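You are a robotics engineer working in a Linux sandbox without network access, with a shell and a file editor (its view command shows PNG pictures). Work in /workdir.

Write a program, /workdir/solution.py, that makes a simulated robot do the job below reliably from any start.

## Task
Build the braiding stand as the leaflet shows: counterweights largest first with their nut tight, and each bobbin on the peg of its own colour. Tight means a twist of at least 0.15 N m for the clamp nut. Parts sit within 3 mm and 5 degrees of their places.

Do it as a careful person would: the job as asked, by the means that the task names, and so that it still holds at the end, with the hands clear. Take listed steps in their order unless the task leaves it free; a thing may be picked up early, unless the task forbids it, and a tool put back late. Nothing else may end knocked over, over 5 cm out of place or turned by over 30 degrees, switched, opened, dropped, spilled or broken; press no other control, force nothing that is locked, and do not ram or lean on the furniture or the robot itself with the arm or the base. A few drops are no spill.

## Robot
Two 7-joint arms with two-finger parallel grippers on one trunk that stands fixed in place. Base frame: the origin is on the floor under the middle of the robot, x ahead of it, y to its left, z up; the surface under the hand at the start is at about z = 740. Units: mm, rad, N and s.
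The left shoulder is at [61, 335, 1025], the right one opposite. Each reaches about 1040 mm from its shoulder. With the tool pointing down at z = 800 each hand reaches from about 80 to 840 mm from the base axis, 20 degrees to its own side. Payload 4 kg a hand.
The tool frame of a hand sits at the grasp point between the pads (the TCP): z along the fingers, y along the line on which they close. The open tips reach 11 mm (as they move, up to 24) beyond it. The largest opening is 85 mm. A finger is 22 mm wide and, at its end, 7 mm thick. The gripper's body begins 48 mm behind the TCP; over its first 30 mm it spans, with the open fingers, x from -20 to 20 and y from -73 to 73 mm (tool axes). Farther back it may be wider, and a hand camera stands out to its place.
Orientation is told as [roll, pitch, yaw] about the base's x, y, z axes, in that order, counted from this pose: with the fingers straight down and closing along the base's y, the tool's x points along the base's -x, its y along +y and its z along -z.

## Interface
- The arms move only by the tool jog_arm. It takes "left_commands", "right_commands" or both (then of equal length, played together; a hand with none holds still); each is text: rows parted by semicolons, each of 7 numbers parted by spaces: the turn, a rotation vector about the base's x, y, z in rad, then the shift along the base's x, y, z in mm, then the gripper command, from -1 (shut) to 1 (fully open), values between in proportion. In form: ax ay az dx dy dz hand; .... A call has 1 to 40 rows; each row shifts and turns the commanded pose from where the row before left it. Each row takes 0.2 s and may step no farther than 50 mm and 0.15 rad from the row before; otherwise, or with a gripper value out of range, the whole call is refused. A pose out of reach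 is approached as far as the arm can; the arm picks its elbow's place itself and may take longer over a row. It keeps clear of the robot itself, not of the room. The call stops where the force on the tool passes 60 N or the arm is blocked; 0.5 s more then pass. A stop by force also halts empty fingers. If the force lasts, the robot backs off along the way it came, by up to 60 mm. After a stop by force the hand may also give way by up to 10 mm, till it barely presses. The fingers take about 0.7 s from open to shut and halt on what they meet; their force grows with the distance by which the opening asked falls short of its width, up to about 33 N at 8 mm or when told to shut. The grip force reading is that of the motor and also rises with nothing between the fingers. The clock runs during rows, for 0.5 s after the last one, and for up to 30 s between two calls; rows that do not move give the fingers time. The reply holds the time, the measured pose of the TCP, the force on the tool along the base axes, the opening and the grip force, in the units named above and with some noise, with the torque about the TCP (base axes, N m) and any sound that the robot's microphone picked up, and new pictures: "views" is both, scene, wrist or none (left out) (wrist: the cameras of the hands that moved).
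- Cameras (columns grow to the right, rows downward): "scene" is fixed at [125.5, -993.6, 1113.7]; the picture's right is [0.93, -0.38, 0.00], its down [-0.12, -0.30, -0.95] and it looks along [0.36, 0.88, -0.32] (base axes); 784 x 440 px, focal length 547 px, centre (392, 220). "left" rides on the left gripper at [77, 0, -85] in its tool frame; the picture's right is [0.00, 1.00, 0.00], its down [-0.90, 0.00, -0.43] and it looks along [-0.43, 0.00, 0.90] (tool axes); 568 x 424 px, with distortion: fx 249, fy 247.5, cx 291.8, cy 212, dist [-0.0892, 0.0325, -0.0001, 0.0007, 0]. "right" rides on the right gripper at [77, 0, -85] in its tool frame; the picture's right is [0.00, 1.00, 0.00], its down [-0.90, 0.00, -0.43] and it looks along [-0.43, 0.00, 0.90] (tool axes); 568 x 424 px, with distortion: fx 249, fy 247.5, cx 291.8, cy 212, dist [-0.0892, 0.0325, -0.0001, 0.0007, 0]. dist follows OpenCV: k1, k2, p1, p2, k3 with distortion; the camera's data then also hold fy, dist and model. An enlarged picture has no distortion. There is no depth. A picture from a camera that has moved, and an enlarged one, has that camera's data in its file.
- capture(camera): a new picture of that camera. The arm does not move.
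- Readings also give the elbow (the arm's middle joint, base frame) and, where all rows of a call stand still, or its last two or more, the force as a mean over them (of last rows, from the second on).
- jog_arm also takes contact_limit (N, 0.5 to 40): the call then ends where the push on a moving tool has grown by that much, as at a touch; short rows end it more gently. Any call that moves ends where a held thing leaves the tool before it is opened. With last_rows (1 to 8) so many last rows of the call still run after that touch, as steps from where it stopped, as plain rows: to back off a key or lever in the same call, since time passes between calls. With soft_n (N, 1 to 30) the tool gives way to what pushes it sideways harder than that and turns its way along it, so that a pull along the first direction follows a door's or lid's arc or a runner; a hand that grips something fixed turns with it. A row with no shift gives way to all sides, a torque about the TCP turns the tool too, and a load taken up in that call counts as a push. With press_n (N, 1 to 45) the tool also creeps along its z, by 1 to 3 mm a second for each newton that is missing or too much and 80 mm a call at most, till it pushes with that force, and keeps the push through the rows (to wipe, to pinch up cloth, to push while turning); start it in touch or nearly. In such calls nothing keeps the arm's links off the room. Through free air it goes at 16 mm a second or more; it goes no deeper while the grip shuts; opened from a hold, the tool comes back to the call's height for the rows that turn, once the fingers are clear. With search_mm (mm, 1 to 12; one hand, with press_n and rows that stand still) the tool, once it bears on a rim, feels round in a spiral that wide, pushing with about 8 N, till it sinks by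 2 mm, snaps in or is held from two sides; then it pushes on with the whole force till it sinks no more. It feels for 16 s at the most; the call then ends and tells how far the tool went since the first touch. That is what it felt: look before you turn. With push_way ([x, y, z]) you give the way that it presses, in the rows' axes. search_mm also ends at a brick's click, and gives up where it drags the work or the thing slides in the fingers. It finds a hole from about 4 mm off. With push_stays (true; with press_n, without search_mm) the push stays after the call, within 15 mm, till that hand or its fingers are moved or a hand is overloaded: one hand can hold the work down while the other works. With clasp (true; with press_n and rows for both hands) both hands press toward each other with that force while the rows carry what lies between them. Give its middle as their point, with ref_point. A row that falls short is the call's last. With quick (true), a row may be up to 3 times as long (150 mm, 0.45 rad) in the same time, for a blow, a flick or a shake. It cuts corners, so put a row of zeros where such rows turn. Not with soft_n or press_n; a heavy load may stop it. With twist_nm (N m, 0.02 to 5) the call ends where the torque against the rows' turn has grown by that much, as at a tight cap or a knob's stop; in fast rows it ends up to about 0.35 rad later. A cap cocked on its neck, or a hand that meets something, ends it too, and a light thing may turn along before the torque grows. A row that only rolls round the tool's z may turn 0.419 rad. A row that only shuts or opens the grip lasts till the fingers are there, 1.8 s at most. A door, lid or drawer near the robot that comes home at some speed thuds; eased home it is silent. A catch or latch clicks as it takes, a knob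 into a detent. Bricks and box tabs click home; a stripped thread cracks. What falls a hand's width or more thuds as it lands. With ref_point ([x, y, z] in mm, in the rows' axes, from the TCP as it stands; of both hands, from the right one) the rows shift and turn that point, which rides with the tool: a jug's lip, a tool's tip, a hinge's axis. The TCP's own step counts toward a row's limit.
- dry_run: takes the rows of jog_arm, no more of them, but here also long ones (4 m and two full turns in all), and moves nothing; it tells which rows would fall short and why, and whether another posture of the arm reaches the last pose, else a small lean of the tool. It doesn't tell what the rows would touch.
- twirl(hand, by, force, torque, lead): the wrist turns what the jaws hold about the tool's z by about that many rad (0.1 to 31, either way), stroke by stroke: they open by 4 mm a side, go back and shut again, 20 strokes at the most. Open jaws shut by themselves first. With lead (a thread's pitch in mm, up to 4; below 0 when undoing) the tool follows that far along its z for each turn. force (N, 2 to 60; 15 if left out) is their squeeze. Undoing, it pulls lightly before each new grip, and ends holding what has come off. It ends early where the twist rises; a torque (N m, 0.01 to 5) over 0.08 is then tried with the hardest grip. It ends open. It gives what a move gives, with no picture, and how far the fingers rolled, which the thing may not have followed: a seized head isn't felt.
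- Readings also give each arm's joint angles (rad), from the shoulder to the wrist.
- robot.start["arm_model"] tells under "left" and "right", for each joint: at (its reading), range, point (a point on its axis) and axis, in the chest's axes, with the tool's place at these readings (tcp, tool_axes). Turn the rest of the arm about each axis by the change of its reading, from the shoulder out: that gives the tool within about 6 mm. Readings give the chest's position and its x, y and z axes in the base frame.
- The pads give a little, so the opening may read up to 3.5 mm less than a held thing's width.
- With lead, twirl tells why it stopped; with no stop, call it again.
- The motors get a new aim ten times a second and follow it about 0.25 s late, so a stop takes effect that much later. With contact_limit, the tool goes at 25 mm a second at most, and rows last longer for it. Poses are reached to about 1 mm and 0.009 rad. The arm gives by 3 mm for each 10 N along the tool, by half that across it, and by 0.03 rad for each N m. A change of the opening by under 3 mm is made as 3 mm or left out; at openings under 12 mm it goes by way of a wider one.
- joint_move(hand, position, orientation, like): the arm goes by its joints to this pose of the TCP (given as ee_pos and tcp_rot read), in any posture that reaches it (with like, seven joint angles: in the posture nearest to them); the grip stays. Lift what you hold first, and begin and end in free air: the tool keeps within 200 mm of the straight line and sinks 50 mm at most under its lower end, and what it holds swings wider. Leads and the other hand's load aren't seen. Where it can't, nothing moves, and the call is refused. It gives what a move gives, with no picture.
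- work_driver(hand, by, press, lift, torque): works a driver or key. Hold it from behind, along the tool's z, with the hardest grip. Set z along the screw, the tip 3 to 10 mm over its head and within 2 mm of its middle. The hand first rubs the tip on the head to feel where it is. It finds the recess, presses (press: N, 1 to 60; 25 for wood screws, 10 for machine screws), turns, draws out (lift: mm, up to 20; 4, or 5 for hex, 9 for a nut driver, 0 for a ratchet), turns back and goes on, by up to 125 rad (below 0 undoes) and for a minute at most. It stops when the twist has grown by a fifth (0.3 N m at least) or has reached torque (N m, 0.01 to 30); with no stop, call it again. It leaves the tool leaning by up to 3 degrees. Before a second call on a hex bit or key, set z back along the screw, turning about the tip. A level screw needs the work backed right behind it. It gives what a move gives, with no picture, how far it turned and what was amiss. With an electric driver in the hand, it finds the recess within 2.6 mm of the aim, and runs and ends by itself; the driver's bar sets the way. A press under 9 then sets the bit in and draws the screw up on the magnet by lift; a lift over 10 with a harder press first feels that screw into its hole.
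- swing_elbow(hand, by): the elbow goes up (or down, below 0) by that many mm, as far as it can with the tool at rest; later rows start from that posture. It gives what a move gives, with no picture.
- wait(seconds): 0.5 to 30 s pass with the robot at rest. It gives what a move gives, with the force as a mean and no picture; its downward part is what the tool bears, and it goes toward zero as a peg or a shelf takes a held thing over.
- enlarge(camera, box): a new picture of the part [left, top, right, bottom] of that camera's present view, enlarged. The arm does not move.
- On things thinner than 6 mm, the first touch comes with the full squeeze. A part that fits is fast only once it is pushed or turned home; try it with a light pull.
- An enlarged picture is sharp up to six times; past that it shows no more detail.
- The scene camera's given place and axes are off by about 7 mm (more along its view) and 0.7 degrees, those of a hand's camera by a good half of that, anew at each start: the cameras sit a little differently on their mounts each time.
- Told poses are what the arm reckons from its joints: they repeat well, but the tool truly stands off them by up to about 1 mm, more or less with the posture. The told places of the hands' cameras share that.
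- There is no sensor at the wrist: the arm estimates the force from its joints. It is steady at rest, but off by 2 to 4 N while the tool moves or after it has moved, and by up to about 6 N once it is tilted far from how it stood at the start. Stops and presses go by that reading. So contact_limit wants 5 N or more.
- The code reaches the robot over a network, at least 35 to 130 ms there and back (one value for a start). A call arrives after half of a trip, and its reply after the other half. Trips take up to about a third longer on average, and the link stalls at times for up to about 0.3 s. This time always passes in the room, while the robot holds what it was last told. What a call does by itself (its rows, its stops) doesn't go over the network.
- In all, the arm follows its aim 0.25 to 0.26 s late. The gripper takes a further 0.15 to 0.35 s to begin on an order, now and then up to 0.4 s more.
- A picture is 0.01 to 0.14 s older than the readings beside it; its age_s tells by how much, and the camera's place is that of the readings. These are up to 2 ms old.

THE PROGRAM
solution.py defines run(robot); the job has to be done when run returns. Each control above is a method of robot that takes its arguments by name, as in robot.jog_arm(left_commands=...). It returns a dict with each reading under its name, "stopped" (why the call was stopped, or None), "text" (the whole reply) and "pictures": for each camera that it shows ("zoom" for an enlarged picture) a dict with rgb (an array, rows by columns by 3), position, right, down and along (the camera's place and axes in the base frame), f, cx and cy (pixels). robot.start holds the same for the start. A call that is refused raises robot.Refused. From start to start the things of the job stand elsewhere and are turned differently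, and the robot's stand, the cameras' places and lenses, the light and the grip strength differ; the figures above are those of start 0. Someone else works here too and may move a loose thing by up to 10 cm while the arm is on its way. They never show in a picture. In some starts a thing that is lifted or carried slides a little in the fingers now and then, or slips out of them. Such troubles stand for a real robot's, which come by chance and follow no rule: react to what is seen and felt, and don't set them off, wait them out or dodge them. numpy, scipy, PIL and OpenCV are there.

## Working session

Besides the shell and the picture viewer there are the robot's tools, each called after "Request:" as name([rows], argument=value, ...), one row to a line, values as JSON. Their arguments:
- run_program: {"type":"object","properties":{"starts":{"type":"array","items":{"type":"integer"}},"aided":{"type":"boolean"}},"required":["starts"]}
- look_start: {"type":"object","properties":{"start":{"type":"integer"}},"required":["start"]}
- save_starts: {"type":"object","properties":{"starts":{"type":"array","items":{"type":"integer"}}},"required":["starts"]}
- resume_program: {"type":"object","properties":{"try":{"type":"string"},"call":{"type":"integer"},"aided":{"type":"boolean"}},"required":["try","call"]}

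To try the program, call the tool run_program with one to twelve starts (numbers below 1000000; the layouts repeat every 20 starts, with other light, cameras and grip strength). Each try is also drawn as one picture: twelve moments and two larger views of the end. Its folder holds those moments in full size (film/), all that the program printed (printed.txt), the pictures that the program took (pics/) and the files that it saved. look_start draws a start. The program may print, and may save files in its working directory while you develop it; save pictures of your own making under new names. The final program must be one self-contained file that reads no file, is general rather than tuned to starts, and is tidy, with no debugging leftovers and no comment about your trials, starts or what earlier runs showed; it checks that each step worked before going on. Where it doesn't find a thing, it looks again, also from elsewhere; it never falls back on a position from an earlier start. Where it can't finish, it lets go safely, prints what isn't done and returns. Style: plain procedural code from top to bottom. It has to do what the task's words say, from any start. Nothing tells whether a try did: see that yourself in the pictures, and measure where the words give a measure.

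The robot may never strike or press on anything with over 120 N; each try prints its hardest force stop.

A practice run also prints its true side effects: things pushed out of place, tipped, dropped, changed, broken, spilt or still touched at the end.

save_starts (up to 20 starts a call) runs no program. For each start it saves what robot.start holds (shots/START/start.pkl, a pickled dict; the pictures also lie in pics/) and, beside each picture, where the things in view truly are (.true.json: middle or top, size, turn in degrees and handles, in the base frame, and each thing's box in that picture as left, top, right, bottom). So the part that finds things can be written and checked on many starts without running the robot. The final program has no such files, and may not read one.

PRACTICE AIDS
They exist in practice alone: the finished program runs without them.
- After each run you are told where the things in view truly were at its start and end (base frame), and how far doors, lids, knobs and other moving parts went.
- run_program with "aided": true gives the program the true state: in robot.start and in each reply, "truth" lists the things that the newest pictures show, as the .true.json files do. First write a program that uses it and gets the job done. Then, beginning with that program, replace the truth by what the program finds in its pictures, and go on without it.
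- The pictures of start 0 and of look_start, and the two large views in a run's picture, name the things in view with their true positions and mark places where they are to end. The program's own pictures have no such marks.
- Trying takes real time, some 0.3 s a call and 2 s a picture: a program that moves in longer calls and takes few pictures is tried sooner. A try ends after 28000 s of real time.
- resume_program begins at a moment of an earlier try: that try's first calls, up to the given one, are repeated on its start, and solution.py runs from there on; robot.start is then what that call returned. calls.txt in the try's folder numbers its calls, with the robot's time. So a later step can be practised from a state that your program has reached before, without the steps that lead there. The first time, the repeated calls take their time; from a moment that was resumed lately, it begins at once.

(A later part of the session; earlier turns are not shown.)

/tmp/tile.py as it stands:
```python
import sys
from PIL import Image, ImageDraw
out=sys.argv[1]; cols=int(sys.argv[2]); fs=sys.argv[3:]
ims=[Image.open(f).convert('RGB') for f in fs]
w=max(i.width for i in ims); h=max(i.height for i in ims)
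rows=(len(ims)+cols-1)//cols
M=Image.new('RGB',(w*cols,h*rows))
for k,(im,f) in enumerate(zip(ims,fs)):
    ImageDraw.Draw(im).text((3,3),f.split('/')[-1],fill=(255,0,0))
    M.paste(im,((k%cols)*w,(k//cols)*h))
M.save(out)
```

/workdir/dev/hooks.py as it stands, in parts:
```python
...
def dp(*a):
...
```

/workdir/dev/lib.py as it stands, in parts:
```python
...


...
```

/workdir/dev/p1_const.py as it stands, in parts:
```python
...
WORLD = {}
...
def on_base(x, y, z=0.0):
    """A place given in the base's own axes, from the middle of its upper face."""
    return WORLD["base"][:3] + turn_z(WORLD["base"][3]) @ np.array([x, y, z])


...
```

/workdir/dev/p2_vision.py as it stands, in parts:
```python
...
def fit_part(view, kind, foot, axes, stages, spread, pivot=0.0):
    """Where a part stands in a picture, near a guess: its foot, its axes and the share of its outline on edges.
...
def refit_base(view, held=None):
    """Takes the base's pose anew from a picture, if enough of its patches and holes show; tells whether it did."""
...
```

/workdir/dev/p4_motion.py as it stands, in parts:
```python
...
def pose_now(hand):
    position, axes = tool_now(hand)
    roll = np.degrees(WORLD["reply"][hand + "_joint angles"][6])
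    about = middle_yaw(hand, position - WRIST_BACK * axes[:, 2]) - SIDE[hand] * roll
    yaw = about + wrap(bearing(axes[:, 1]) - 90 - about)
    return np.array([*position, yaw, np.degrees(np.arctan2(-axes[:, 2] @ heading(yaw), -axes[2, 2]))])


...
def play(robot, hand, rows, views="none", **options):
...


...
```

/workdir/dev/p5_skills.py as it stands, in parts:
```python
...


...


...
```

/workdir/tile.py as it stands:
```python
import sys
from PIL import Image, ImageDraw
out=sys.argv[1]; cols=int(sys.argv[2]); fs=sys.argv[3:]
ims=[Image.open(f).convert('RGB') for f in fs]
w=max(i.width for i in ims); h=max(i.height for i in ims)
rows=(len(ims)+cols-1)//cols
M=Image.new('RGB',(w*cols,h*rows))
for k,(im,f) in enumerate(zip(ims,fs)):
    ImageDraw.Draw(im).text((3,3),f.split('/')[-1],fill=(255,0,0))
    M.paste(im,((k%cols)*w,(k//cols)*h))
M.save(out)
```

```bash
    """Plays rows with the hand's present grip, up to the first stop; returns the last reply."""
    grip = ARM[hand]["gap"] / 42.5 - 1
    for first in range(0, len(rows), 40):
        text = "; ".join(" ".join(f"{value:.5f}" for value in (*row, grip)) for row in rows[first:first + 40])
        reply = noted(robot.jog_arm(**{hand + "_commands": text}, views=views if first + 40 >= len(rows) else "none",
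                                    **options))
        if reply["stopped"]:
            break
    held = ARM[hand]["held"]
    if held is not None and reply[hand + "_finger_gap"] < grip_width(held["kind"]) - 6:
        ARM[hand]["held"] = None
        raise Trouble(f"the {held['kind']} has left the fingers")
    return reply


def move(robot, hand, corners, step=48.0, rest=0, **options):
    """Moves through poses and checks that the tool got there."""
    reply = play(robot, hand, rows_through(hand, corners, step) + [np.zeros(6)] * rest, **options)
    miss = pose_now(hand) - corners[-1]
    if reply["stopped"] or np.linalg.norm(miss[:3]) > 8 or abs(wrap(miss[3:])).max() > 5:
        raise Trouble(f"the {hand} arm stopped {np.linalg.norm(miss[:3]):.0f} mm short: {reply['stopped']}")
    return reply


def set_gap(robot, hand, gap):
    """Opens or shuts the fingers and returns the opening that they reach."""
    ARM[hand]["gap"] = gap
    return play(robot, hand, [np.zeros(6)])[hand + "_finger_gap"]


def settle_arm(robot, hand, pose):
    """Takes the arm by its joints to a pose in free air, with the elbow up and the wrist unwound."""
    middle = middle_yaw(hand, pose)
    like = [-SIDE[hand] * np.radians(middle - 180), 0.4, 0, 1.5, 0, 1.2, -SIDE[hand] * np.radians(pose[3] - middle)]
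    orientation = Rotation.from_matrix(tool_axes(*pose[3:]) @ TOOL_DOWN).as_euler("xyz")
    noted(robot.joint_move(hand=hand, position=list(pose[:3]), orientation=list(orientation), like=like))


def park(robot, hand):
    if np.linalg.norm(pose_now(hand) - HOME[hand]) > 30:
        ARM[hand]["gap"] = 85.0 if ARM[hand]["held"] is None else 0.0
        move(robot, hand, plan_route(hand, HOME[hand]))
        if abs(WORLD["reply"][hand + "_joint angles"][2]) > 0.5:
            settle_arm(robot, hand, HOME[hand])


def look_from(robot, hand, pose, direct=False):
    """Goes to a pose and takes a picture there with the hand's camera."""
    reply = move(robot, hand, [pose] if direct else plan_route(hand, pose), rest=2, views="wrist")
    return make_view(reply, hand, reply["pictures"][hand])


# ---------------------------------------------------------------- looking round
def calibration_poses(hand):
    """Four poses that look at the base from all round."""
    poses = []
    for twist, tilt in ((-140, -10), (-60, 14), (30, 18), (115, -5)):
        yaw = middle_yaw(hand, WORLD["base"]) - SIDE[hand] * twist
        pose = np.array([*(WORLD["base"][:3] - tool_axes(yaw, tilt) @ [-17, 0, 184]), yaw, tilt])
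        pose[2] = max(pose[2], WORLD["table"] + 215)
        while not strain(hand, pose[None])[0] < 25 and pose[0] > 300:
            pose[:2] += 5 * heading(middle_yaw(hand, pose))[:2]
        poses.append(pose)
    return poses


def calibrate(hand, views):
    """Finds how the hand's camera sits on its mount, together with the base's pose."""
    guess = [*WORLD["base"][:2], WORLD["table"] + BASE_HEIGHT, WORLD["base"][3], 0, 0, 0, 0, 0, 0]
    numbers, on_edge, _ = fit_outline(views, lambda numbers, _: base_outline(numbers[:4]), guess,
                                      [15, 15, 0.5, 5, 4, 4, 4, 7, 7, 7], (14, 9, 6, 4, 2.5),
                                      lambda numbers, view: mounted(view, numbers[4:]))
    if on_edge < 0.6:
        raise Trouble(f"the {hand} camera's pictures do not fit the base")
    WORLD["base"] = numbers[:4]
    ARM[hand].update(mount=numbers[4:], calibrated=True)


def survey_pose(hand, x, y, tilt):
    place = np.array([x, SIDE[hand] * y, WORLD["table"] + 345])
    return np.array([*place, 180 + SIDE[hand] * 8, tilt])


def survey(robot):
    """Unwinds both arms, finds the base, calibrates both cameras on it and lists what lies on the table."""
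    views = []
    for hand in SIDE:
        play(robot, hand, rows_through(hand, [raised(pose_now(hand), WORLD["table"] + 360 - pose_now(hand)[2])], 48))
    for hand in sorted(SIDE, key=lambda hand: -abs(pose_now(hand)[1])):
        settle_arm(robot, hand, HOME[hand])
    for hand in SIDE:
        views += [look_from(robot, hand, survey_pose(hand, *spot), True) for spot in SURVEY_SPOTS[:2]]
        move(robot, hand, [HOME[hand]])
    WORLD["base"] = find_base(views)
    for hand, spot in [(hand, spot) for spot in SURVEY_SPOTS[2:] for hand in SIDE]:
        if WORLD["base"] is None:
            views.append(look_from(robot, hand, survey_pose(hand, *spot), True))
            move(robot, hand, [HOME[hand]])
            WORLD["base"] = find_base(views)
    if WORLD["base"] is None:
        raise Trouble("the base is not in sight")
    for hand in SIDE:
        poses = calibration_poses(hand)
        move(robot, hand, [raised(poses[0], 60)])
        views += [look_from(robot, hand, pose, True) for pose in poses]
        move(robot, hand, [raised(poses[-1], 40), HOME[hand]])
        calibrate(hand, [view for view in views if view["hand"] == hand])
    views = [make_view(view["reply"], view["hand"], view["reply"]["pictures"][view["hand"]]) for view in views]
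    WORLD["leaflet"] = find_leaflet(views)
    for view in views:
        note_sightings(view)


def loose_part(robot, job):
    """The loose things that may serve for a step; looks from other places while there is none."""
    for hand, spot in [(None, None)] + [(hand, spot) for spot in SURVEY_SPOTS for hand in SIDE]:
        if hand is not None:
            park(robot, OTHER[hand])
            ARM[hand]["gap"] = 85.0
            note_sightings(look_from(robot, hand, survey_pose(hand, *spot)))
        things = [thing for other, thing in share_out() if other["label"] == job["label"]]
        if things:
            return things
    raise Trouble(f"the {job['name']} is not in sight")


EOF
cat > dev/p5_skills.py <<'EOF'
# ---------------------------------------------------------------- taking a part
def seat_goal(job):
    return {"foot": on_base(*job["seat"]), "yaw": WORLD["base"][3], "entry": job["entry"], "seated": True}


def table_goals(kind, thing):
    """Free places on the table where a part may be set down, the handiest first."""
    columns = obstacles(thing)
    spots = np.array([(x, y, WORLD["table"]) for x in np.arange(290, 640, 20.0) for y in np.arange(-300, 301, 20.0)])
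    room = (np.linalg.norm(spots[:, None, :2] - columns[:, :2], axis=2) - columns[:, 2]).min(1)
    room -= 47 if kind == "rail" else RADIUS[kind]
    costs = 0.5 * abs(spots[:, 1]) + 0.2 * abs(spots[:, 0] - 400) - 3 * np.minimum(room, 50)
    return [{"foot": spots[k], "yaw": 0.0, "entry": 50.0, "seated": False} for k in costs.argsort()[:40:4] if room[k] > 10]


def plan_step(job, things):
    """How to bring one of the things to its seat or, failing that, to where the other hand can take it on."""
    kind, goal = job["kind"], seat_goal(job)
    plans = [(plan_move(kind, thing, goal), thing) for thing in things]
    plan, thing = min(plans, key=lambda pair: pair[0]["cost"] if pair[0] else np.inf)
    if kind != "leg" and (plan is None or plan["cost"] > 75):
        for spot in table_goals(kind, thing):
            first = plan_move(kind, thing, spot)
            second = plan_move(kind, {"at": spot["foot"], "yaw": spot["yaw"]}, goal)
            if first and second and (plan is None or max(first["cost"], second["cost"]) + 25 < plan["cost"]):
                return first, thing
    if plan is None:
        raise Trouble(f"no hand can bring the {job['name']} to its place")
    return plan, thing


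def measure_loose(view, thing):
    """Measures a loose thing in a close picture; tells whether it is there."""
    kind = thing["kind"]
    turn = {"top": (90, 3), "nut": (15, 5), "rail": (6, 3)}.get(kind, (0, 1))
    stages = [([6, 6, 0, 0, 0, turn[0]], [1.5, 1.5, 1, 1, 1, turn[1]]), ([1, 1, 0, 0, 0, turn[0] and 2], [0.5, 0.5, 1, 1, 1, 1])]
    lean = 1.0 if kind == "leg" else 0.01
    foot, axes, on_edge = fit_part(view, kind, thing["at"], turn_z(thing["yaw"]), stages, [3, 3, 0.1, lean, lean, 3])
    if on_edge < 0.45:
        return False
    middle = foot + (165 if kind == "leg" else 0) * axes[:, 2]
    thing.update(at=np.array([*middle[:2], thing["at"][2]]), yaw=bearing(axes[:, 0]))
    return True


def approach(robot, job):
    """Brings a hand over the part and measures it there, again if it has moved; returns the plan and the part."""
    for _ in range(7):
        plan, thing = plan_step(job, loose_part(robot, job))
        hand = plan["hand"]
        park(robot, OTHER[hand])
        ARM[hand]["gap"] = 85.0
        view = look_from(robot, hand, raised(plan["pick"], LOOK_HEIGHT))
        note_sightings(view)
        if not any(other is thing and step["label"] == job["label"] for step, other in share_out()):
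            continue
        if not measure_loose(view, thing):
            forget(thing)
            continue
        plan = plan_move(job["kind"], thing, plan["goal"], [hand])
        if plan and (abs(plan["pick"] - pose_now(hand)) < [25, 25, np.inf, 25, 9]).all():
            return plan, thing
    raise Trouble(f"the {job['name']} is not where it seemed to be")


def line_up(robot, hand, pose, tolerance):
    """Goes to a pose nearby and corrects what the joints leave over."""
    for _ in range(4):
        move(robot, hand, [pose], step=25.0, rest=1)
        miss = pose_now(hand) - pose
        if np.hypot(*miss[:2]) < tolerance:
            break


def pick_up(robot, job):
    """Grips the part for a step and lifts it; returns the plan for it."""
    plan, thing = approach(robot, job)
    hand, kind, pose = plan["hand"], job["kind"], plan["pick"]
    if kind == "nut":
        pose = grasp_poses(kind, plan["grasp"], thing["at"], [pose[3] + wrap(thing["yaw"] + 15 - pose[3], 30)])[0]
    ARM[hand]["gap"] = open_gap(kind)
    line_up(robot, hand, raised(pose, HEIGHT[kind] - plan["grasp"][1] + 8), 0.8)
    move(robot, hand, [pose], step=5.0, contact_limit=10)
    gap = set_gap(robot, hand, 0.0)
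    if not -4.5 < gap - grip_width(kind) < 3:
        raise Trouble(f"the fingers shut to {gap:.1f} mm on the {job['name']}")
    position, axes = tool_now(hand)
    foot = (thing["at"] - position) @ axes
    foot[1] = -plan["grasp"][3]
    yaw = pose[3] + wrap(thing["yaw"] - pose[3], 180) if kind == "rail" else thing["yaw"]
    ARM[hand]["held"] = {"kind": kind, "foot": foot, "axes": axes.T @ turn_z(yaw), "height": plan["grasp"][1]}
    forget(thing)
    move(robot, hand, [raised(pose, 20)], step=8.0)
    move(robot, hand, [raised(pose, LOOK_HEIGHT)])
    return plan


# ---------------------------------------------------------------- putting a part in its place
def held_part(hand):
    position, axes = tool_now(hand)
    held = ARM[hand]["held"]
    return held["kind"], position + axes @ held["foot"], axes @ held["axes"]


def measure_held(view):
    """Measures how the part sits in the fingers."""
    held, (position, axes) = ARM[view["hand"]]["held"], view["tool"]
    kind, foot, turned = held_part(view["hand"])
    stages = [([6, 0, 9, 0, 12, 0], [1.5, 1, 1.5, 1, 2, 1]), ([1, 0, 1, 0, 1.5, 0], [0.5, 1, 0.5, 1, 0.5, 1])]
    spread = [3, 1, 3, 2, 3, 2] if kind == "top" else [3, 0.3, 3, 0.2, 3, 0.5 if kind == "rail" else 5]
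    foot, turned, on_edge = fit_part(view, kind, foot, turned, stages, spread, (held["height"] + HEIGHT[kind]) / 2)
    if on_edge > 0.45:
        held.update(foot=(foot - position) @ axes, axes=axes.T @ turned)
    return on_edge > 0.45


def holding_pose(hand, goal, near):
    """The tool's pose, with a yaw near the given one, that has the held part upright with its foot at the goal."""
    held = ARM[hand]["held"]
    tilt = np.degrees(np.arctan2(held["axes"][0, 2], -held["axes"][2, 2]))
    yaw = near[3]
    if held["kind"] in ("rail", "top"):
        yaw += wrap(goal["yaw"] - bearing(tool_axes(yaw, tilt) @ held["axes"][:, 0]), 180)
    return np.array([*(goal["foot"] - tool_axes(yaw, tilt) @ held["foot"]), yaw, tilt])


def lower_to(robot, hand, pose, step):
    """Lowers the tool toward a pose till it meets something; returns how far above the pose it ends."""
    play(robot, hand, rows_through(hand, [pose], step), contact_limit=7)
    return pose_now(hand)[2] - pose[2]


def insert(robot, hand, job, near):
    """Lines the held part up over its seat and slides it home."""
    entry = job["entry"]
    pose = holding_pose(hand, seat_goal(job), near)
    line_up(robot, hand, raised(pose, entry + 4), 0.35)
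    depth = min(entry, 8.0) if job["kind"] != "nut" else 8.0
    left = lower_to(robot, hand, raised(pose, entry - depth), 2.0)
    if job["kind"] == "nut":
        return
    if left > 3:
        play(robot, hand, [np.zeros(6)] * 2, press_n=10, search_mm=4, push_way=[0, 0, -1])
        pose[:2] = pose_now(hand)[:2]
    if entry > 20:
        lower_to(robot, hand, raised(pose, 5), 5.0)
    left = lower_to(robot, hand, raised(pose, -3), 2.0) - 3
    if left > 2.5:
        raise Trouble(f"the {job['name']} stops {left:.1f} mm above its seat")


def let_go(robot, hand, rise):
    kind = ARM[hand]["held"]["kind"]
    ARM[hand]["held"] = None
    set_gap(robot, hand, open_gap(kind) - 3)
    move(robot, hand, [raised(pose_now(hand), rise)], step=15.0)


def tighten(robot, hand):
    for _ in range(5):
        reply = noted(robot.twirl(hand=hand, by=31, force=15, torque=0.2, lead=1.0))
        if reply["stopped"]:
            break


def put_in(robot, job, plan):
    hand, goal = plan["hand"], plan["goal"]
    view = look_from(robot, hand, raised(holding_pose(hand, goal, plan["put"]), goal["entry"] + HOVER))
    measure_held(view)
    if not goal["seated"]:
        lower_to(robot, hand, raised(holding_pose(hand, goal, plan["put"]), -3), 4.0)
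        WORLD["loose"].append({"kind": job["kind"], "at": goal["foot"], "yaw": goal["yaw"], "score": 1.0,
                               "sharpness": 0.0, "votes": {job["label"]: 2.0}})
        let_go(robot, hand, LOOK_HEIGHT)
        return False
    refit_base(view, held_part(hand))
    insert(robot, hand, job, plan["put"])
    if job["kind"] == "nut":
        tighten(robot, hand)
    let_go(robot, hand, max(goal["entry"], HEIGHT[job["kind"]] - plan["grasp"][1]) + HOVER)
    return True


# ---------------------------------------------------------------- the job
def begin(robot):
    WORLD.update(reply=robot.start, table=TABLE, base=None, leaflet=None, loose=[], built=[], jobs=list_jobs())
    for hand in SIDE:
        ARM[hand] = {"mount": np.zeros(6), "calibrated": False, "gap": 85.0, "held": None}
    survey(robot)


def build(robot):
    while WORLD["jobs"]:
        job = WORLD["jobs"][0]
        if put_in(robot, job, pick_up(robot, job)):
            WORLD["built"].append(WORLD["jobs"].pop(0))


def run(robot):
    begin(robot)
    build(robot)
EOF
python3 - <<'EOF'
s=open('dev/p1_const.py').read()
s=s.replace('import cv2\n','import itertools\n\nimport cv2\n').replace('import least_squares','import least_squares, linear_sum_assignment')
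s=s.replace('UPPER_ARM, FOREARM = 420.8, 314.4\n','''UPPER_ARM, FOREARM = 420.8, 314.4
SHOULDER = {"left": np.array([61.0, 335.0, 1025.0]), "right": np.array([60.0, -335.0, 1025.0])}
HOME = {"left": np.array([370.0, 440.0, 1100.0, 195.0, 10.0]), "right": np.array([370.0, -440.0, 1100.0, 165.0, 10.0])}
SURVEY_SPOTS = [(400, 330, 10), (600, 330, 15), (420, 60, 10), (480, 520, 20), (600, 100, 20), (330, 250, 0)]
LOOK_HEIGHT, HOVER = 65.0, 14.0
TABLE = 740.0
''')
s=s.replace('ROD_HEIGHT = 47.5','ROD_HEIGHT, SOCKET = 47.5, 10.0')
open('dev/p1_const.py','w').write(s)
s=open('dev/p2_vision.py').read()
s=s.replace('''    view = {"hand": hand, "tool": measured_tool(reply, hand), "f": picture["f"], "fy": picture.get("fy", picture["f"]),
            "cx": picture["cx"], "cy": picture["cy"], "dist": picture.get("dist", [0.0] * 5),
''','''    view = {"hand": hand, "reply": reply, "tool": measured_tool(reply, hand), "f": picture["f"], "cx": picture["cx"],
            "fy": picture.get("fy", picture["f"]), "cy": picture["cy"], "dist": picture.get("dist", [0.0] * 5),
''')
open('dev/p2_vision.py','w').write(s)
EOF
cat > dev/hooks.py <<'EOF'


# ================================================================ DEV HOOKS
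import pickle, traceback, time, base64, zlib, os, sys
np.set_printoptions(precision=1, suppress=True, linewidth=220)
_LOG, _N, _T = [], [0], {}
_TXT = open("dev.txt", "w")
def dp(*a):
    print(f"[{_N[0]} t{WORLD.get('reply', {}).get('t', 0):.0f}]", *a, file=_TXT, flush=True)
class _Robot:
    def __init__(s, r): s._r, s.start, s.Refused = r, r.start, r.Refused
    def __getattr__(s, name):
        def f(**k):
            _N[0] += 1
            r = getattr(s._r, name)(**k)
            h = k.get("hand") or ("left" if "left_commands" in k else "right")
            opts = {a: b for a, b in k.items() if "commands" not in a and a not in ("views", "like", "position", "orientation")}
            if h + "_ee_pos" in r:
                dp("   ", name, h[0], len(k.get(h + "_commands", "").split(";")), opts or "", np.array(r[h + "_ee_pos"]), "F", np.array(r[h + "_wrist_force"]), "gap", r[h + "_finger_gap"], "q", np.array(r[h + "_joint angles"]), r["stopped"] or "")
            extra = [l for l in r["text"].split("\n") if l and not l.startswith(("t:", "left_", "right_", "chest", "truth", "stopped"))]
            if extra and (name != "jog_arm" or r["stopped"] or k.get("views") == "none"): dp("      text:", " | ".join(extra)[:600])
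            rec = {a: b for a, b in r.items() if a != "pictures"}
            rec["pictures"] = {a: {**b, "rgb": np.asarray(b["rgb"], np.uint8)} for a, b in r.get("pictures", {}).items()}
            if rec["pictures"]: _LOG.append((_N[0], name, rec))
            for t in r.get("truth", []) or []: _T[t["name"], tuple(t["centre"])] = t
            return r
        return f
def _wrap(name, after=None, before=None):
    g = globals(); f = g[name]
    def w(*a, **k):
        if before: before(*a, **k)
        t0 = time.process_time(); r = f(*a, **k)
        if after: after(r, time.process_time() - t0, *a, **k)
        return r
    g[name] = w
def _draw(view, outline, tag):
    im = np.asarray(view["reply"]["pictures"][view["hand"]]["rgb"], np.uint8)[..., ::-1].copy()
    im[view["free"] == 0] = im[view["free"] == 0] // 2 + np.array([50, 0, 0], np.uint8)
    px = project(view, outline); k = 2
    lo = np.clip(px.min(0) - 50, 0, [500, 380]).astype(int); hi = np.clip(px.max(0) + 50, lo + 20, [568, 424]).astype(int)
    k = int(np.clip(560 / (hi - lo).max(), 1, 4))
    im = cv2.resize(im[lo[1]:hi[1], lo[0]:hi[0]], None, fx=k, fy=k, interpolation=cv2.INTER_CUBIC)
    for p in (px - lo + 0.5) * k - 0.5:
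        if abs(p).max() < 4000: cv2.circle(im, (int(p[0] * 16), int(p[1] * 16)), 12, (255, 0, 255), -1, cv2.LINE_AA, 4)
    cv2.imwrite(f"fit_{_N[0]:03d}_{tag}.jpg", im, [1, 92])
def _after_fit(r, dt, view, kind, foot, axes, *a):
    fr = turn_z(bearing(view["tool"][1][:, 1]) - 90)
    dp("fit", kind, "foot", r[0], "d", (r[0] - foot) @ fr, "rot", np.degrees(Rotation.from_matrix(r[1] @ axes.T).as_rotvec()) @ fr, "edge %.2f cpu %.1f" % (r[2], dt))
    _draw(view, r[0] + part_outline(kind, (view["origin"] - r[0]) @ r[1])[0] @ r[1].T, kind.replace(" ", ""))
_wrap("fit_part", _after_fit)
_B = [None]
_wrap("refit_base", lambda r, dt, view, *a: dp("base", r, np.round(WORLD["base"], 2).tolist(), "d", np.round(WORLD["base"] - _B[0], 2).tolist()), lambda *a: _B.__setitem__(0, WORLD["base"].copy()))
_wrap("calibrate", lambda r, dt, h, v: dp("calibrate", h, WORLD["base"], ARM[h]["mount"]))
_wrap("plan_step", lambda r, dt, job, th: dp("plan", job["name"], r[0]["hand"], r[0]["grasp"], r[0]["pick"], r[0]["put"], "cost %.0f" % r[0]["cost"], "" if r[0]["goal"]["seated"] else "RELAY", "cpu %.1f" % dt))
_wrap("plan_route", lambda r, dt, h, g: dp("route", len(r), np.array(r)[:, 2], "cpu %.1f" % dt))
_wrap("lower_to", lambda r, dt, *a: dp("lowered, left %.1f" % r))
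def _state():
    return pickle.dumps(({k: v for k, v in WORLD.items() if k != "reply"}, ARM))
def _ckpt(robot, job):
    dp("==== STEP", job["name"]); open(f"state_{_N[0]:03d}.pkl", "wb").write(_state())
_wrap("pick_up", None, _ckpt)
_wrap("survey", lambda r, dt, robot: dp("survey cpu %.0f" % dt, WORLD["leaflet"], [(j["label"], *np.round(t["at"][:2]).astype(int).tolist(), round(float(t["votes"][j["label"]]), 1)) for j, t in share_out()], len(WORLD["loose"])))
_run = run
def run(robot):
    robot = _Robot(robot)
    try:
        if _RESUME:
            _N[0], blob = _RESUME
            w, a = pickle.loads(zlib.decompress(base64.b64decode(blob))); WORLD.update(w, reply=robot.start); ARM.update(a)
            globals()["begin"] = lambda robot: None
        exec(_EXTRA, globals())
        _run(robot)
    except BaseException as e:
        dp(traceback.format_exc()); print("EXC", repr(e)[:200])
    finally:
        print("left:", [j["name"] for j in WORLD.get("jobs", [])][:3], "calls", _N[0], "cpu %.0f" % time.process_time())
        pickle.dump(_LOG, open("log.pkl", "wb")); open("state_end.pkl", "wb").write(_state())
EOF
cat > dev/build.py <<'EOF'
"""build.py [clean] | [resume RUN CALL] [extra FILE]"""
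import sys,glob,base64,zlib
a=sys.argv[1:]
src=''.join(open(f).read().rstrip('\n')+'\n\n\n' for f in sorted(glob.glob('/workdir/dev/p[0-9]_*.py'))).rstrip('\n')+'\n'
open('/workdir/dev/lib.py','w').write(src)
if 'clean' not in a:
    res=None; extra=''
    if 'resume' in a:
        run,call=a[a.index('resume')+1:][:2]
        res=(int(call),base64.b64encode(zlib.compress(open(f'/workdir/runs/{run}/state_{int(call):03d}.pkl','rb').read())).decode())
    if 'extra' in a: extra=open(a[a.index('extra')+1]).read()
    src+=open('/workdir/dev/hooks.py').read()+f'_RESUME={res!r}\n_EXTRA={extra!r}\n'
open('/workdir/solution.py','w').write(src)
compile(src,'solution.py','exec'); print('built',src.count('\n'),'lines')
EOF
python3 dev/build.py
cat > dev/tplan.py <<'EOF'
import pickle,glob,sys,time
exec(open('dev/lib.py').read())
np.set_printoptions(precision=0,suppress=True,linewidth=200)
CAL=pickle.load(open('/tmp/cal.pkl','rb'))
for f in sorted(glob.glob('runs/007_start*/log.pkl')):
    if sys.argv[1:] and f[14:16] not in sys.argv[1:]: continue
    L=pickle.load(open(f,'rb'))
    for h in SIDE: ARM[h]={'mount':CAL[f,h][4:],'calibrated':True,'held':None}
    WORLD.update(table=740.,leaflet=None,base=CAL[f,'left'][:4],loose=[],built=[],jobs=list_jobs(),reply=L[-1])
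    vs=[make_view(r,h,r['pictures'][h]) for r in L if r['tag'] in('s1','s2') for h in SIDE]
    cs=[make_view(r,h,r['pictures'][h]) for r in L for h in SIDE if r['tag']=='c'+h]
    WORLD['leaflet']=find_leaflet(vs+cs)
    for v in vs+cs: note_sightings(v)
    print(f[14:16],len(WORLD['loose']),' '.join('%s:%.1f'%(j['label'][:7],t['votes'][j['label']]) for j,t in share_out()))
    t0=time.time(); out=[]
    while WORLD['jobs']:
        job=WORLD['jobs'][0]; th=[t for j,t in share_out() if j['label']==job['label']]
        try:
            p,t=plan_step(job,th); out.append('%s %s t%d c%d%s'%(job['name'][:8],p['hand'][0],p['grasp'][0],p['cost'],'' if p['goal']['seated'] else ' RELAY'))
            if not p['goal']['seated']: t['at']=p['goal']['foot']; t['yaw']=0; continue
            forget(t)
        except Exception as e: out.append('!!'+job['name']+str(e)[:30])
        WORLD['built'].append(WORLD['jobs'].pop(0))
    print('    ','|'.join(o for o in out if ' t0 ' not in o or 'RELAY' in o or int(o.split(' c')[-1][:3])>45),'%.0fs'%(time.time()-t0))
EOF
python3 dev/tplan.py
```

```text
built 1330 lines
20 21 largest:1.6 large w:1.7 small w:4.5 smalles:2.9 nut:6.3 leg:0.7 leg:0.7 leg:0.7 leg:0.7 rail:4.7 rail:2.0 purple:1.7 yellow:1.5 teal:0.7 red:7.6 orange:1.5 blue:2.7 pink:1.0 green:7.4 top:3.6
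     small we r t-14 c20|smallest r t-4 c10|purple b l t-8 c20|yellow b l t-8 c21|teal bob l t-4 c21|red bobb r t-8 c20|orange b l t-8 c23|blue bob l t-4 c21|green bo l t-8 c17 14s
21 22 largest:3.9 large w:1.7 small w:1.4 smalles:1.6 nut:1.0 leg:0.6 leg:0.6 leg:0.6 leg:0.5 rail:2.0 rail:0.9 purple:1.7 yellow:1.8 teal:0.6 red:4.0 orange:4.0 blue:0.4 pink:0.0 green:0.9 top:5.1
     smallest r t-14 c20|nut r t-8 c16 RELAY|rail 2 r t-4 c26|purple b l t-8 c18|yellow b l t-8 c18|teal bob l t-14 c25|red bobb l t-8 c19|orange b l t-8 c19|blue bob l t-14 c33|pink bob l t-8 c24|green bo l t-8 c19 15s
22 23 largest:4.5 large w:5.9 small w:0.6 smalles:4.1 nut:0.9 leg:0.3 leg:0.2 leg:0.3 leg:0.2 rail:5.6 rail:1.0 purple:7.9 yellow:1.1 teal:0.7 red:3.7 orange:5.0 blue:3.5 pink:0.0 green:1.6 top:2.5
     leg 1 r t4 c16|leg 2 r t4 c16|leg 3 r t8 c16|leg 4 r t4 c17|purple b l t-8 c14|yellow b l t4 c55|teal bob r t-4 c26|red bobb r t-14 c33|orange b r t-8 c20|blue bob r t-4 c16|pink bob l t-4 c17|green bo l t-8 c19 11s
23 26 largest:1.6 large w:0.8 small w:3.1 smalles:1.0 nut:4.1 leg:0.7 leg:0.7 leg:0.7 leg:0.7 rail:4.9 rail:1.3 purple:4.2 yellow:0.5 teal:0.0 red:5.2 orange:5.0 blue:7.6 pink:1.3 green:5.8 top:1.1
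     large we r t-4 c15|purple b l t-8 c15|yellow b l t-4 c20|teal bob r t8 c46|red bobb r t-8 c23|orange b r t-8 c20|blue bob l t-4 c18|green bo l t-8 c17 12s
24 23 largest:1.5 large w:1.5 small w:3.0 smalles:0.6 nut:4.3 leg:0.3 leg:0.3 leg:0.3 leg:0.3 rail:4.4 rail:1.9 purple:1.8 yellow:1.5 teal:0.1 red:4.3 orange:0.8 blue:1.6 pink:1.7 green:7.5 top:2.9
     smallest r t-4 c14|purple b l t-4 c25|yellow b l t-4 c21|teal bob l t-4 c19|red bobb l t-8 c17|orange b l t-8 c21|blue bob l t-4 c15|pink bob l t-4 c14|green bo l t-8 c13 13s
25 22 largest:2.0 large w:2.4 small w:0.7 smalles:1.4 nut:1.7 leg:0.7 leg:0.7 leg:0.7 leg:0.7 rail:4.5 rail:1.4 purple:0.8 yellow:0.9 teal:1.6 red:0.0 orange:3.6 blue:2.1 pink:1.7 green:2.0 top:4.4
     largest  r t-14 c20|small we r t-4 c15|purple b l t-8 c20|yellow b l t-4 c16|teal bob l t-4 c19|red bobb l t-8 c19|orange b r t-8 c19|blue bob l t-14 c20|pink bob l t-4 c14|green bo l t-14 c20 11s
26 21 largest:4.0 large w:0.7 small w:2.0 smalles:4.0 nut:0.4 leg:0.3 leg:0.3 leg:0.3 leg:0.3 rail:1.8 rail:0.8 purple:4.2 yellow:0.9 teal:0.0 red:1.1 orange:4.0 blue:0.0 pink:4.2 green:1.4 top:4.5
     large we r t4 c15|leg 1 r t4 c18|purple b l t-8 c14|yellow b l t-4 c12|teal bob l t-8 c16|red bobb l t-8 c17|orange b l t-8 c14|blue bob l t-4 c16|pink bob l t-4 c16|green bo l t-8 c16 11s
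27 27 largest:1.7 large w:0.5 small w:4.4 smalles:2.0 nut:0.9 leg:0.8 leg:0.8 leg:0.8 leg:0.8 rail:6.6 rail:1.3 purple:0.0 yellow:1.2 teal:4.4 red:4.0 orange:1.1 blue:0.1 pink:0.7 green:0.9 top:8.0
     large we r t-8 c13|small we r t-8 c15|smallest r t-8 c15|nut r t-4 c13 RELAY|purple b l t-8 c17|yellow b l t-4 c16|teal bob r t-4 c13|red bobb r t-8 c22|orange b l t-8 c26|blue bob l t-14 c27|pink bob l t-8 c24|green bo l t-8 c20 14s
28 24 largest:1.4 large w:2.5 small w:0.5 smalles:2.1 nut:6.7 leg:0.8 leg:0.8 leg:0.7 leg:0.7 rail:4.1 rail:0.8 purple:1.6 yellow:0.2 teal:1.5 red:5.6 orange:4.4 blue:0.0 pink:1.3 green:0.4 top:4.5
     purple b l t-8 c16|red bobb r t-8 c22|orange b r t-8 c21|blue bob l t-4 c23|green bo l t-8 c19 12s
29 22 largest:1.5 large w:1.7 small w:1.5 smalles:4.7 nut:1.0 leg:0.5 leg:0.5 leg:0.5 leg:0.4 rail:5.1 rail:2.0 purple:0.9 yellow:1.5 teal:4.5 red:1.6 orange:0.1 blue:6.0 pink:1.8 green:0.9 top:4.2
     purple b l t-8 c18|yellow b l t-4 c13|teal bob l t-8 c14|red bobb l t-8 c15|orange b l t-8 c18|blue bob l t-8 c16|green bo l t-8 c20 11s
30 23 largest:0.8 large w:3.0 small w:1.5 smalles:1.5 nut:6.7 leg:0.7 leg:0.7 leg:0.7 leg:0.7 rail:5.8 rail:2.2 purple:0.9 yellow:3.5 teal:1.5 red:0.5 orange:0.4 blue:1.6 pink:1.8 green:1.8 top:4.1
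     leg 1 r t14 c21|leg 2 r t8 c19|leg 3 r t4 c15|rail 1 r t8 c37|rail 2 r t4 c25|purple b l t-8 c15|!!yellow bobbinno hand can bring the yellow b|!!teal bobbinno hand can bring the teal bob|red bobb r t-14 c54|orange b r t-8 c36|blue bob l t-4 c15|green bo l t-8 c20 27s
31 26 largest:2.1 large w:3.6 small w:2.8 nut:1.9 leg:0.9 leg:0.8 leg:0.8 leg:0.8 rail:1.3 rail:1.0 purple:1.3 yellow:3.3 teal:6.7 red:0.3 orange:0.1 blue:4.1 pink:1.9 green:0.8 top:1.4
     small we r t-4 c13|!!smallest weightmin() iterable argument is emp|rail 1 r t-4 c21|rail 2 r t-4 c21|purple b l t-8 c17|yellow b l t-4 c12|teal bob l t-4 c12|red bobb l t-4 c24|orange b l t-8 c22|blue bob l t-4 c16|pink bob l t-8 c18|green bo l t-14 c27 11s
```

```bash
cd /workdir && wc -l dev/p*.py dev/hooks.py
```

```text
  166 dev/p1_const.py
  471 dev/p2_vision.py
  251 dev/p3_world.py
  162 dev/p4_motion.py
  201 dev/p5_skills.py
   77 dev/hooks.py
 1328 total
```

Request:
run_program(starts=[0])

```text
start 0: the program ran to its end; ended at 107 s after 33 calls; force stops 0; side effects: ms weight is still touched; picture: runs/008_start0/film.png
truly, at the start (base frame, mm): round stand base middle [440.0, -85.0, 776.0], turned -90.0 degrees; largest counterweight middle [507.0, -518.0, 744.0], turned 157.0 degrees; large counterweight middle [424.0, -431.0, 744.0], turned 141.0 degrees; small counterweight middle [269.0, -208.0, 744.0], turned 11.0 degrees; smallest counterweight middle [413.0, -353.0, 744.0], turned 20.0 degrees; stand leg middle [569.0, -261.0, 835.0], turned -89.0 degrees; stand leg middle [570.0, -315.0, 835.0], turned -89.0 degrees; stand leg middle [571.0, -369.0, 835.0], turned -89.0 degrees; stand leg middle [571.0, -423.0, 835.0], turned -89.0 degrees; leg rail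 middle [442.0, -269.0, 747.0], turned -112.0 degrees; leg rail middle [408.0, -543.0, 747.0], turned 66.0 degrees; weighted bobbin middle [539.0, 84.0, 759.0], turned -15.0 degrees; weighted bobbin middle [354.0, 286.0, 759.0], turned -175.0 degrees; weighted bobbin middle [306.0, 458.0, 759.0], turned -111.0 degrees; weighted bobbin middle [290.0, 191.0, 759.0], turned 125.0 degrees; weighted bobbin middle [458.0, 93.0, 759.0], turned 58.0 degrees
truly, at the end (base frame, mm): round stand base middle [440.0, -85.0, 776.0], turned -90.0 degrees; largest counterweight middle [441.0, -85.0, 802.0], turned 157.0 degrees; large counterweight middle [424.0, -431.0, 744.0], turned 141.0 degrees; small counterweight middle [269.0, -208.0, 744.0], turned 11.0 degrees; smallest counterweight middle [413.0, -353.0, 744.0], turned 20.0 degrees; stand leg middle [569.0, -261.0, 835.0], turned -89.0 degrees; stand leg middle [570.0, -315.0, 835.0], turned -89.0 degrees; stand leg middle [571.0, -369.0, 835.0], turned -89.0 degrees; stand leg middle [571.0, -423.0, 835.0], turned -89.0 degrees; leg rail middle [442.0, -269.0, 747.0], turned -112.0 degrees; leg rail middle [408.0, -543.0, 747.0], turned 66.0 degrees; weighted bobbin middle [539.0, 84.0, 759.0], turned -15.0 degrees; weighted bobbin middle [354.0, 286.0, 759.0], turned -175.0 degrees; weighted bobbin middle [306.0, 458.0, 759.0], turned -111.0 degrees; weighted bobbin middle [290.0, 191.0, 759.0], turned 125.0 degrees; weighted bobbin middle [458.0, 93.0, 759.0], turned 58.0 degrees
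EXC Trouble('the largest weight stops 31.9 mm above its seat')
left: ['largest weight', 'large weight', 'small weight'] calls 33 cpu 21
```

```bash
cd /workdir/runs/008_start0 && cut -c1-420 dev.txt | tail -45; python3 ../../tile.py /tmp/a.png 3 fit_*.jpg
```

```text
[22 t74] route 1 [826.9] cpu 0.0
[23 t74]     jog_arm r 9  [ 508.2 -517.7  827.1] F [ 0.3 -0.5 -1.3] gap 85.1 q [-0.9  0.8 -0.8  1.7  0.7  1.  -0.6] 
[23 t91] fit largest weight foot [ 506.4 -516.3  738.7] d [-0.4  0.1 -1.3] rot [-0.   0.   0.1] edge 0.93 cpu 0.1
[24 t91]     jog_arm r 3  [ 506.1 -515.8  777.5] F [-0.3 -0.7 -1.9] gap 66.5 q [-0.9  0.9 -0.8  1.7  0.8  0.9 -0.6] 
[24 t91]       text: right joints allow a turn about the tool's z of: [4.014, -4.014]
[25 t93]     jog_arm r 4 {'contact_limit': 10} [ 506.7 -516.4  762.5] F [-0.8 -1.3 -0.8] gap 66.5 q [-0.8  0.9 -0.7  1.7  0.8  0.8 -0.6] 
[25 t93]       text: right joints allow a turn about the tool's z of: [4.014, -4.014]
[26 t94]     jog_arm r 1  [ 506.6 -516.7  762.5] F [-0.5 -1.3 -0.7] gap 52.1 q [-0.8  0.9 -0.7  1.7  0.8  0.8 -0.6] 
[26 t94]       text: right joints allow a turn about the tool's z of: [4.014, -4.014]
[27 t96]     jog_arm r 3  [ 506.2 -516.7  781.6] F [ 0.1 -0.1 -3.7] gap 52.1 q [-0.9  0.9 -0.8  1.7  0.8  0.9 -0.6] 
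[27 t96]       text: right joints allow a turn about the tool's z of: [4.014, -4.014]
[28 t97]     jog_arm r 1  [ 506.7 -515.8  827. ] F [-0.5  1.1 -4.1] gap 52.1 q [-0.9  0.8 -0.8  1.7  0.7  1.  -0.6] 
[28 t97]       text: right joints allow a turn about the tool's z of: [4.014, -4.014]
[28 t98] route 3 [875.1 875.1 850.1] cpu 0.2
[29 t98]     jog_arm r 15  [438.8 -84.  850.2] F [-0.5 -0.3 -3.4] gap 52.1 q [ 0.1  0.7 -0.8  1.8  0.7  0.9 -1.5] 
[29 t101] fit largest weight foot [439.  -83.8 828. ] d [-0.5 -0.2  0.3] rot [-0.  -0.2 -0. ] edge 0.96 cpu 0.2
[29 t101] base True [439.43, -84.16, 765.93, 0.19] d [0.39, 0.07, -0.12, 0.04]
[30 t101]     jog_arm r 2  [439.1 -84.5 839.3] F [ 0.7  0.1 -2.7] gap 52.1 q [ 0.1  0.7 -0.8  1.8  0.7  0.9 -1.5] 
[30 t101]       text: right joints allow a turn about the tool's z of: [3.142, -5.061]
[31 t103]     jog_arm r 6 {'contact_limit': 7} [439.2 -84.5 828.3] F [-0.5  0.4 -2.3] gap 52.1 q [ 0.1  0.8 -0.8  1.8  0.7  0.9 -1.5] 
[31 t103]       text: right joints allow a turn about the tool's z of: [3.142, -5.061]
[31 t104] lowered, left 0.7
[32 t104]     jog_arm r 8 {'contact_limit': 7} [439.3 -84.4 820. ] F [-1.2 -0.9 -0.7] gap 52.1 q [ 0.1  0.8 -0.8  1.8  0.7  0.9 -1.5] stopped in row 4 (right hand): the force on the tool changed by as much as was asked; the commanded pose now lies on the row's line, as far along as the tool got
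[32 t104]       text: right joints allow a turn about the tool's z of: [3.142, -5.061]
[32 t106] lowered, left 26.9
[33 t106]     jog_arm r 18 {'contact_limit': 7} [439.2 -84.4 820. ] F [-0.8 -1.  -0.7] gap 52.1 q [ 0.1  0.8 -0.8  1.8  0.7  0.9 -1.5] stopped in row 3 (right hand): the force on the tool changed by as much as was asked; the commanded pose now lies on the row's line, as far along as the tool got
[33 t106]       text: right joints allow a turn about the tool's z of: [3.142, -5.061]
[33 t107] lowered, left 34.9
[33 t107] Traceback (most recent call last):
  File "solution.py", line 1323, in run
    _run(robot)
    ~~~~^^^^^^^
  File "solution.py", line 1251, in run
    build(robot)
    ~~~~~^^^^^^^
  File "solution.py", line 1245, in build
    if put_in(robot, job, pick_up(robot, job)):
       ~~~~~~^^^^^^^^^^^^^^^^^^^^^^^^^^^^^^^^^
  File "solution.py", line 1227, in put_in
    insert(robot, hand, job, plan["put"])
    ~~~~~~^^^^^^^^^^^^^^^^^^^^^^^^^^^^^^^
  File "solution.py", line 1199, in insert
    raise Trouble(f"the {job['name']} stops {left:.1f} mm above its seat")
<run_path>.Trouble: the largest weight stops 31.9 mm above its seat
```

View /tmp/a.png

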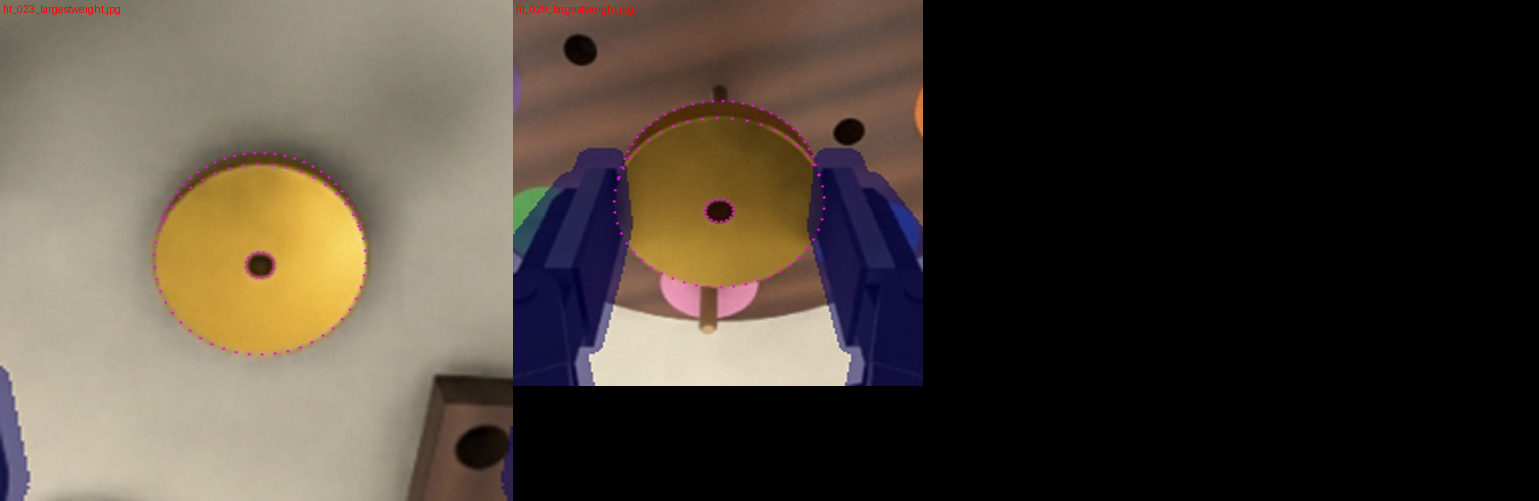

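```bash
cd /workdir && grep -E "calibrate|survey|plan |joint_move" runs/008_start0/dev.txt | cut -c1-900; grep "text:" runs/008_start0/dev.txt | cut -c1-200 | sort | uniq | head -5; cp runs/008_start0/state_end.pkl runs/008_start0/state_033.pkl
cat > /tmp/x.py <<'EOF'
def _run(robot):
    h="right"
    r=play(robot,h,[np.zeros(6)]*2,press_n=8,search_mm=2,push_way=[0,0,-1]); dp(r["text"][-700:])
    r=play(robot,h,[np.zeros(6)]*3); 
    job=WORLD["jobs"][0]
    pose=pose_now(h); pose[2]=783
    lower_to(robot,h,pose,3.0)
    r=play(robot,h,[np.zeros(6)]*3); 
    let_go(robot,h,60)
    v=look_from(robot,h,pose_now(h),True)
    fit_part(v,"largest weight",on_base(0,0,0),np.eye(3),[([2,2,4,0,0,0],[1]*6)],[3,3,3,.1,.1,1])
    refit_base(v)
EOF
python3 dev/build.py resume 008_start0 33 extra /tmp/x.py
```

```text
[3 t2]     joint_move r 1 {'hand': 'right'} [ 370.  -440.  1100.2] F [ 0.3 -0.5 -0.7] gap 85.1 q [-0.7 -0.1 -0.3  1.8 -0.   1.3  0.1] 
[4 t9]     joint_move l 1 {'hand': 'left'} [ 370.1  439.9 1099.8] F [ 0.  -0.8  0.5] gap 85.1 q [-0.6 -0.1 -0.2  1.8 -0.   1.3  0.1] 
[16 t53] calibrate left [439.6 -84.5 765.1   0.1] [-0.5  2.  -8.1  3.7 -2.6 -6.8]
[22 t74] calibrate right [439.  -84.2 766.1   0.1] [ 0.2 -0.6 -1.6 -1.  -1.3 -1. ]
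[22 t74] survey cpu 19 [653.    2.8  10.5] [('largest weight', 508, -518, 1.3), ('large weight', 424, -428, 2.8), ('small weight', 268, -208, 6.2), ('smallest weight', 412, -352, 3.2), ('nut', 256, -126, 6.6), ('leg', 574, -317, 0.8), ('leg', 573, -263, 0.8), ('leg', 578, -425, 0.8), ('leg', 576, -371, 0.8), ('rail', 441, -268, 6.9), ('rail', 409, -542, 1.0), ('purple', 288, 192, 3.1), ('yellow', 304, 458, 1.0), ('teal', 352, 286, 0.4), ('red', 538, 84, 6.0), ('orange', 372, 156, 4.8), ('blue', 274, 112, 5.6), ('pink', 458, 340, 1.0), ('green', 458, 94, 7.1), ('top', 510, 218, 4.2)] 22
[22 t74] plan largest weight right (0, 1.2, 0, 0, 0) [ 508.  -518.   761.9  160.     0. ] [439.  -84.2 788.  160.1   0. ] cost 9  cpu 0.2
[1 t0]       text: left joints allow a turn about the tool's z of: [0.698, -6.109]
[10 t28]       text: right joints allow a turn about the tool's z of: [3.142, -2.967]
[11 t30]       text: left joints allow a turn about the tool's z of: [6.283, -0.873]
[16 t48]       text: left joints allow a turn about the tool's z of: [2.793, -4.363]
[17 t53]       text: right joints allow a turn about the tool's z of: [0.873, -6.283]
built 1330 lines
```

Request:
resume_program(try="008_start0", call=33)

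```text
start 0: the program ran to its end; ended at 130 s after 7 calls; force stops 0; side effects: none; picture: runs/009_start0/film.png
truly, at the start (base frame, mm): round stand base middle [440.0, -85.0, 776.0], turned -90.0 degrees; largest counterweight middle [507.0, -518.0, 744.0], turned 157.0 degrees; large counterweight middle [424.0, -431.0, 744.0], turned 141.0 degrees; small counterweight middle [269.0, -208.0, 744.0], turned 11.0 degrees; smallest counterweight middle [413.0, -353.0, 744.0], turned 20.0 degrees; stand leg middle [569.0, -261.0, 835.0], turned -89.0 degrees; stand leg middle [570.0, -315.0, 835.0], turned -89.0 degrees; stand leg middle [571.0, -369.0, 835.0], turned -89.0 degrees; stand leg middle [571.0, -423.0, 835.0], turned -89.0 degrees; leg rail middle [442.0, -269.0, 747.0], turned -112.0 degrees; leg rail middle [408.0, -543.0, 747.0], turned 66.0 degrees; weighted bobbin middle [539.0, 84.0, 759.0], turned -15.0 degrees; weighted bobbin middle [354.0, 286.0, 759.0], turned -175.0 degrees; weighted bobbin middle [306.0, 458.0, 759.0], turned -111.0 degrees; weighted bobbin middle [290.0, 191.0, 759.0], turned 125.0 degrees; weighted bobbin middle [458.0, 93.0, 759.0], turned 58.0 degrees
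truly, at the end (base frame, mm): round stand base middle [440.0, -85.0, 776.0], turned -90.0 degrees; largest counterweight middle [441.0, -85.0, 768.0], turned 158.0 degrees; large counterweight middle [424.0, -431.0, 744.0], turned 141.0 degrees; small counterweight middle [269.0, -208.0, 744.0], turned 11.0 degrees; smallest counterweight middle [413.0, -353.0, 744.0], turned 20.0 degrees; stand leg middle [569.0, -261.0, 835.0], turned -89.0 degrees; stand leg middle [570.0, -315.0, 835.0], turned -89.0 degrees; stand leg middle [571.0, -369.0, 835.0], turned -89.0 degrees; stand leg middle [571.0, -423.0, 835.0], turned -89.0 degrees; leg rail middle [442.0, -269.0, 747.0], turned -112.0 degrees; leg rail middle [408.0, -543.0, 747.0], turned 66.0 degrees; weighted bobbin middle [539.0, 84.0, 759.0], turned -15.0 degrees; weighted bobbin middle [354.0, 286.0, 759.0], turned -175.0 degrees; weighted bobbin middle [306.0, 458.0, 759.0], turned -111.0 degrees; weighted bobbin middle [290.0, 191.0, 759.0], turned 125.0 degrees; weighted bobbin middle [458.0, 93.0, 759.0], turned 58.0 degrees
left: ['largest weight', 'large weight', 'small weight'] calls 40 cpu 1
```

```bash
cd /workdir && cut -c1-520 runs/009_start0/dev.txt | grep -v "^left_\|^right_\|^chest"
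```

```text
[34 t107]     jog_arm r 2 {'press_n': 8, 'search_mm': 2, 'push_way': [0, 0, -1]} [439.3 -84.1 786.5] F [-0.2 -0.8 -0.5] gap 52.1 q [ 0.2  0.8 -0.7  1.8  0.7  0.8 -1.5] stopped in row 2 (right hand): it sank and bears again, or is held from two sides; the commanded pose is now the measured one
[34 t107]       text: right joints allow a turn about the tool's z of: [3.142, -5.061] | the right tool went since the first touch: [0.0, 0.4, -33.5]
[34 t122] .0, 1443.1]
right joints allow a turn about the tool's z of: [3.142, -5.061]
the right tool went since the first touch: [0.0, 0.4, -33.5]
stopped in row 2 (right hand): it sank and bears again, or is held from two sides; the commanded pose is now the measured one
[35 t122]     jog_arm r 3  [439.3 -84.1 786.5] F [-0.1 -0.5 -0.5] gap 52.1 q [ 0.2  0.8 -0.7  1.8  0.7  0.8 -1.5] 
[35 t122]       text: right joints allow a turn about the tool's z of: [3.142, -5.061]
[36 t124]     jog_arm r 2 {'contact_limit': 7} [439.2 -84.2 786.5] F [-0.2 -0.8 -0.3] gap 52.1 q [ 0.2  0.8 -0.7  1.8  0.7  0.8 -1.5] stopped in row 2 (right hand): the force on the tool changed by as much as was asked; the commanded pose now lies on the row's line, as far along as the tool got
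[36 t124]       text: right joints allow a turn about the tool's z of: [3.142, -5.061]
[36 t125] lowered, left 3.5
[37 t125]     jog_arm r 3  [439.2 -84.2 786.5] F [-0.1 -1.  -0.6] gap 52.1 q [ 0.2  0.8 -0.7  1.8  0.7  0.8 -1.5] 
[37 t125]       text: right joints allow a turn about the tool's z of: [3.142, -5.061]
[38 t126]     jog_arm r 1  [439.2 -84.2 786.5] F [ 0.  -0.5 -0.4] gap 63.1 q [ 0.2  0.8 -0.7  1.8  0.7  0.8 -1.5] 
[38 t126]       text: right joints allow a turn about the tool's z of: [3.142, -5.061]
[39 t127]     jog_arm r 5  [439.3 -84.  846.2] F [ 0.  -0.6 -1.6] gap 63.1 q [ 0.1  0.7 -0.7  1.8  0.6  0.9 -1.4] 
[39 t127]       text: right joints allow a turn about the tool's z of: [3.142, -5.061]
[40 t129]     jog_arm r 3  [439.2 -83.6 846.2] F [-0.1 -0.5 -1.6] gap 63.1 q [ 0.1  0.7 -0.7  1.8  0.6  0.9 -1.4] 
[40 t130] fit largest weight foot [439.1 -83.7 763.1] d [ 0.5 -0.3 -2.8] rot [ 0. -0.  0.] edge 0.83 cpu 0.1
[40 t130] base True [439.55, -83.94, 765.61, 0.11] d [0.12, 0.22, -0.32, -0.08]
```

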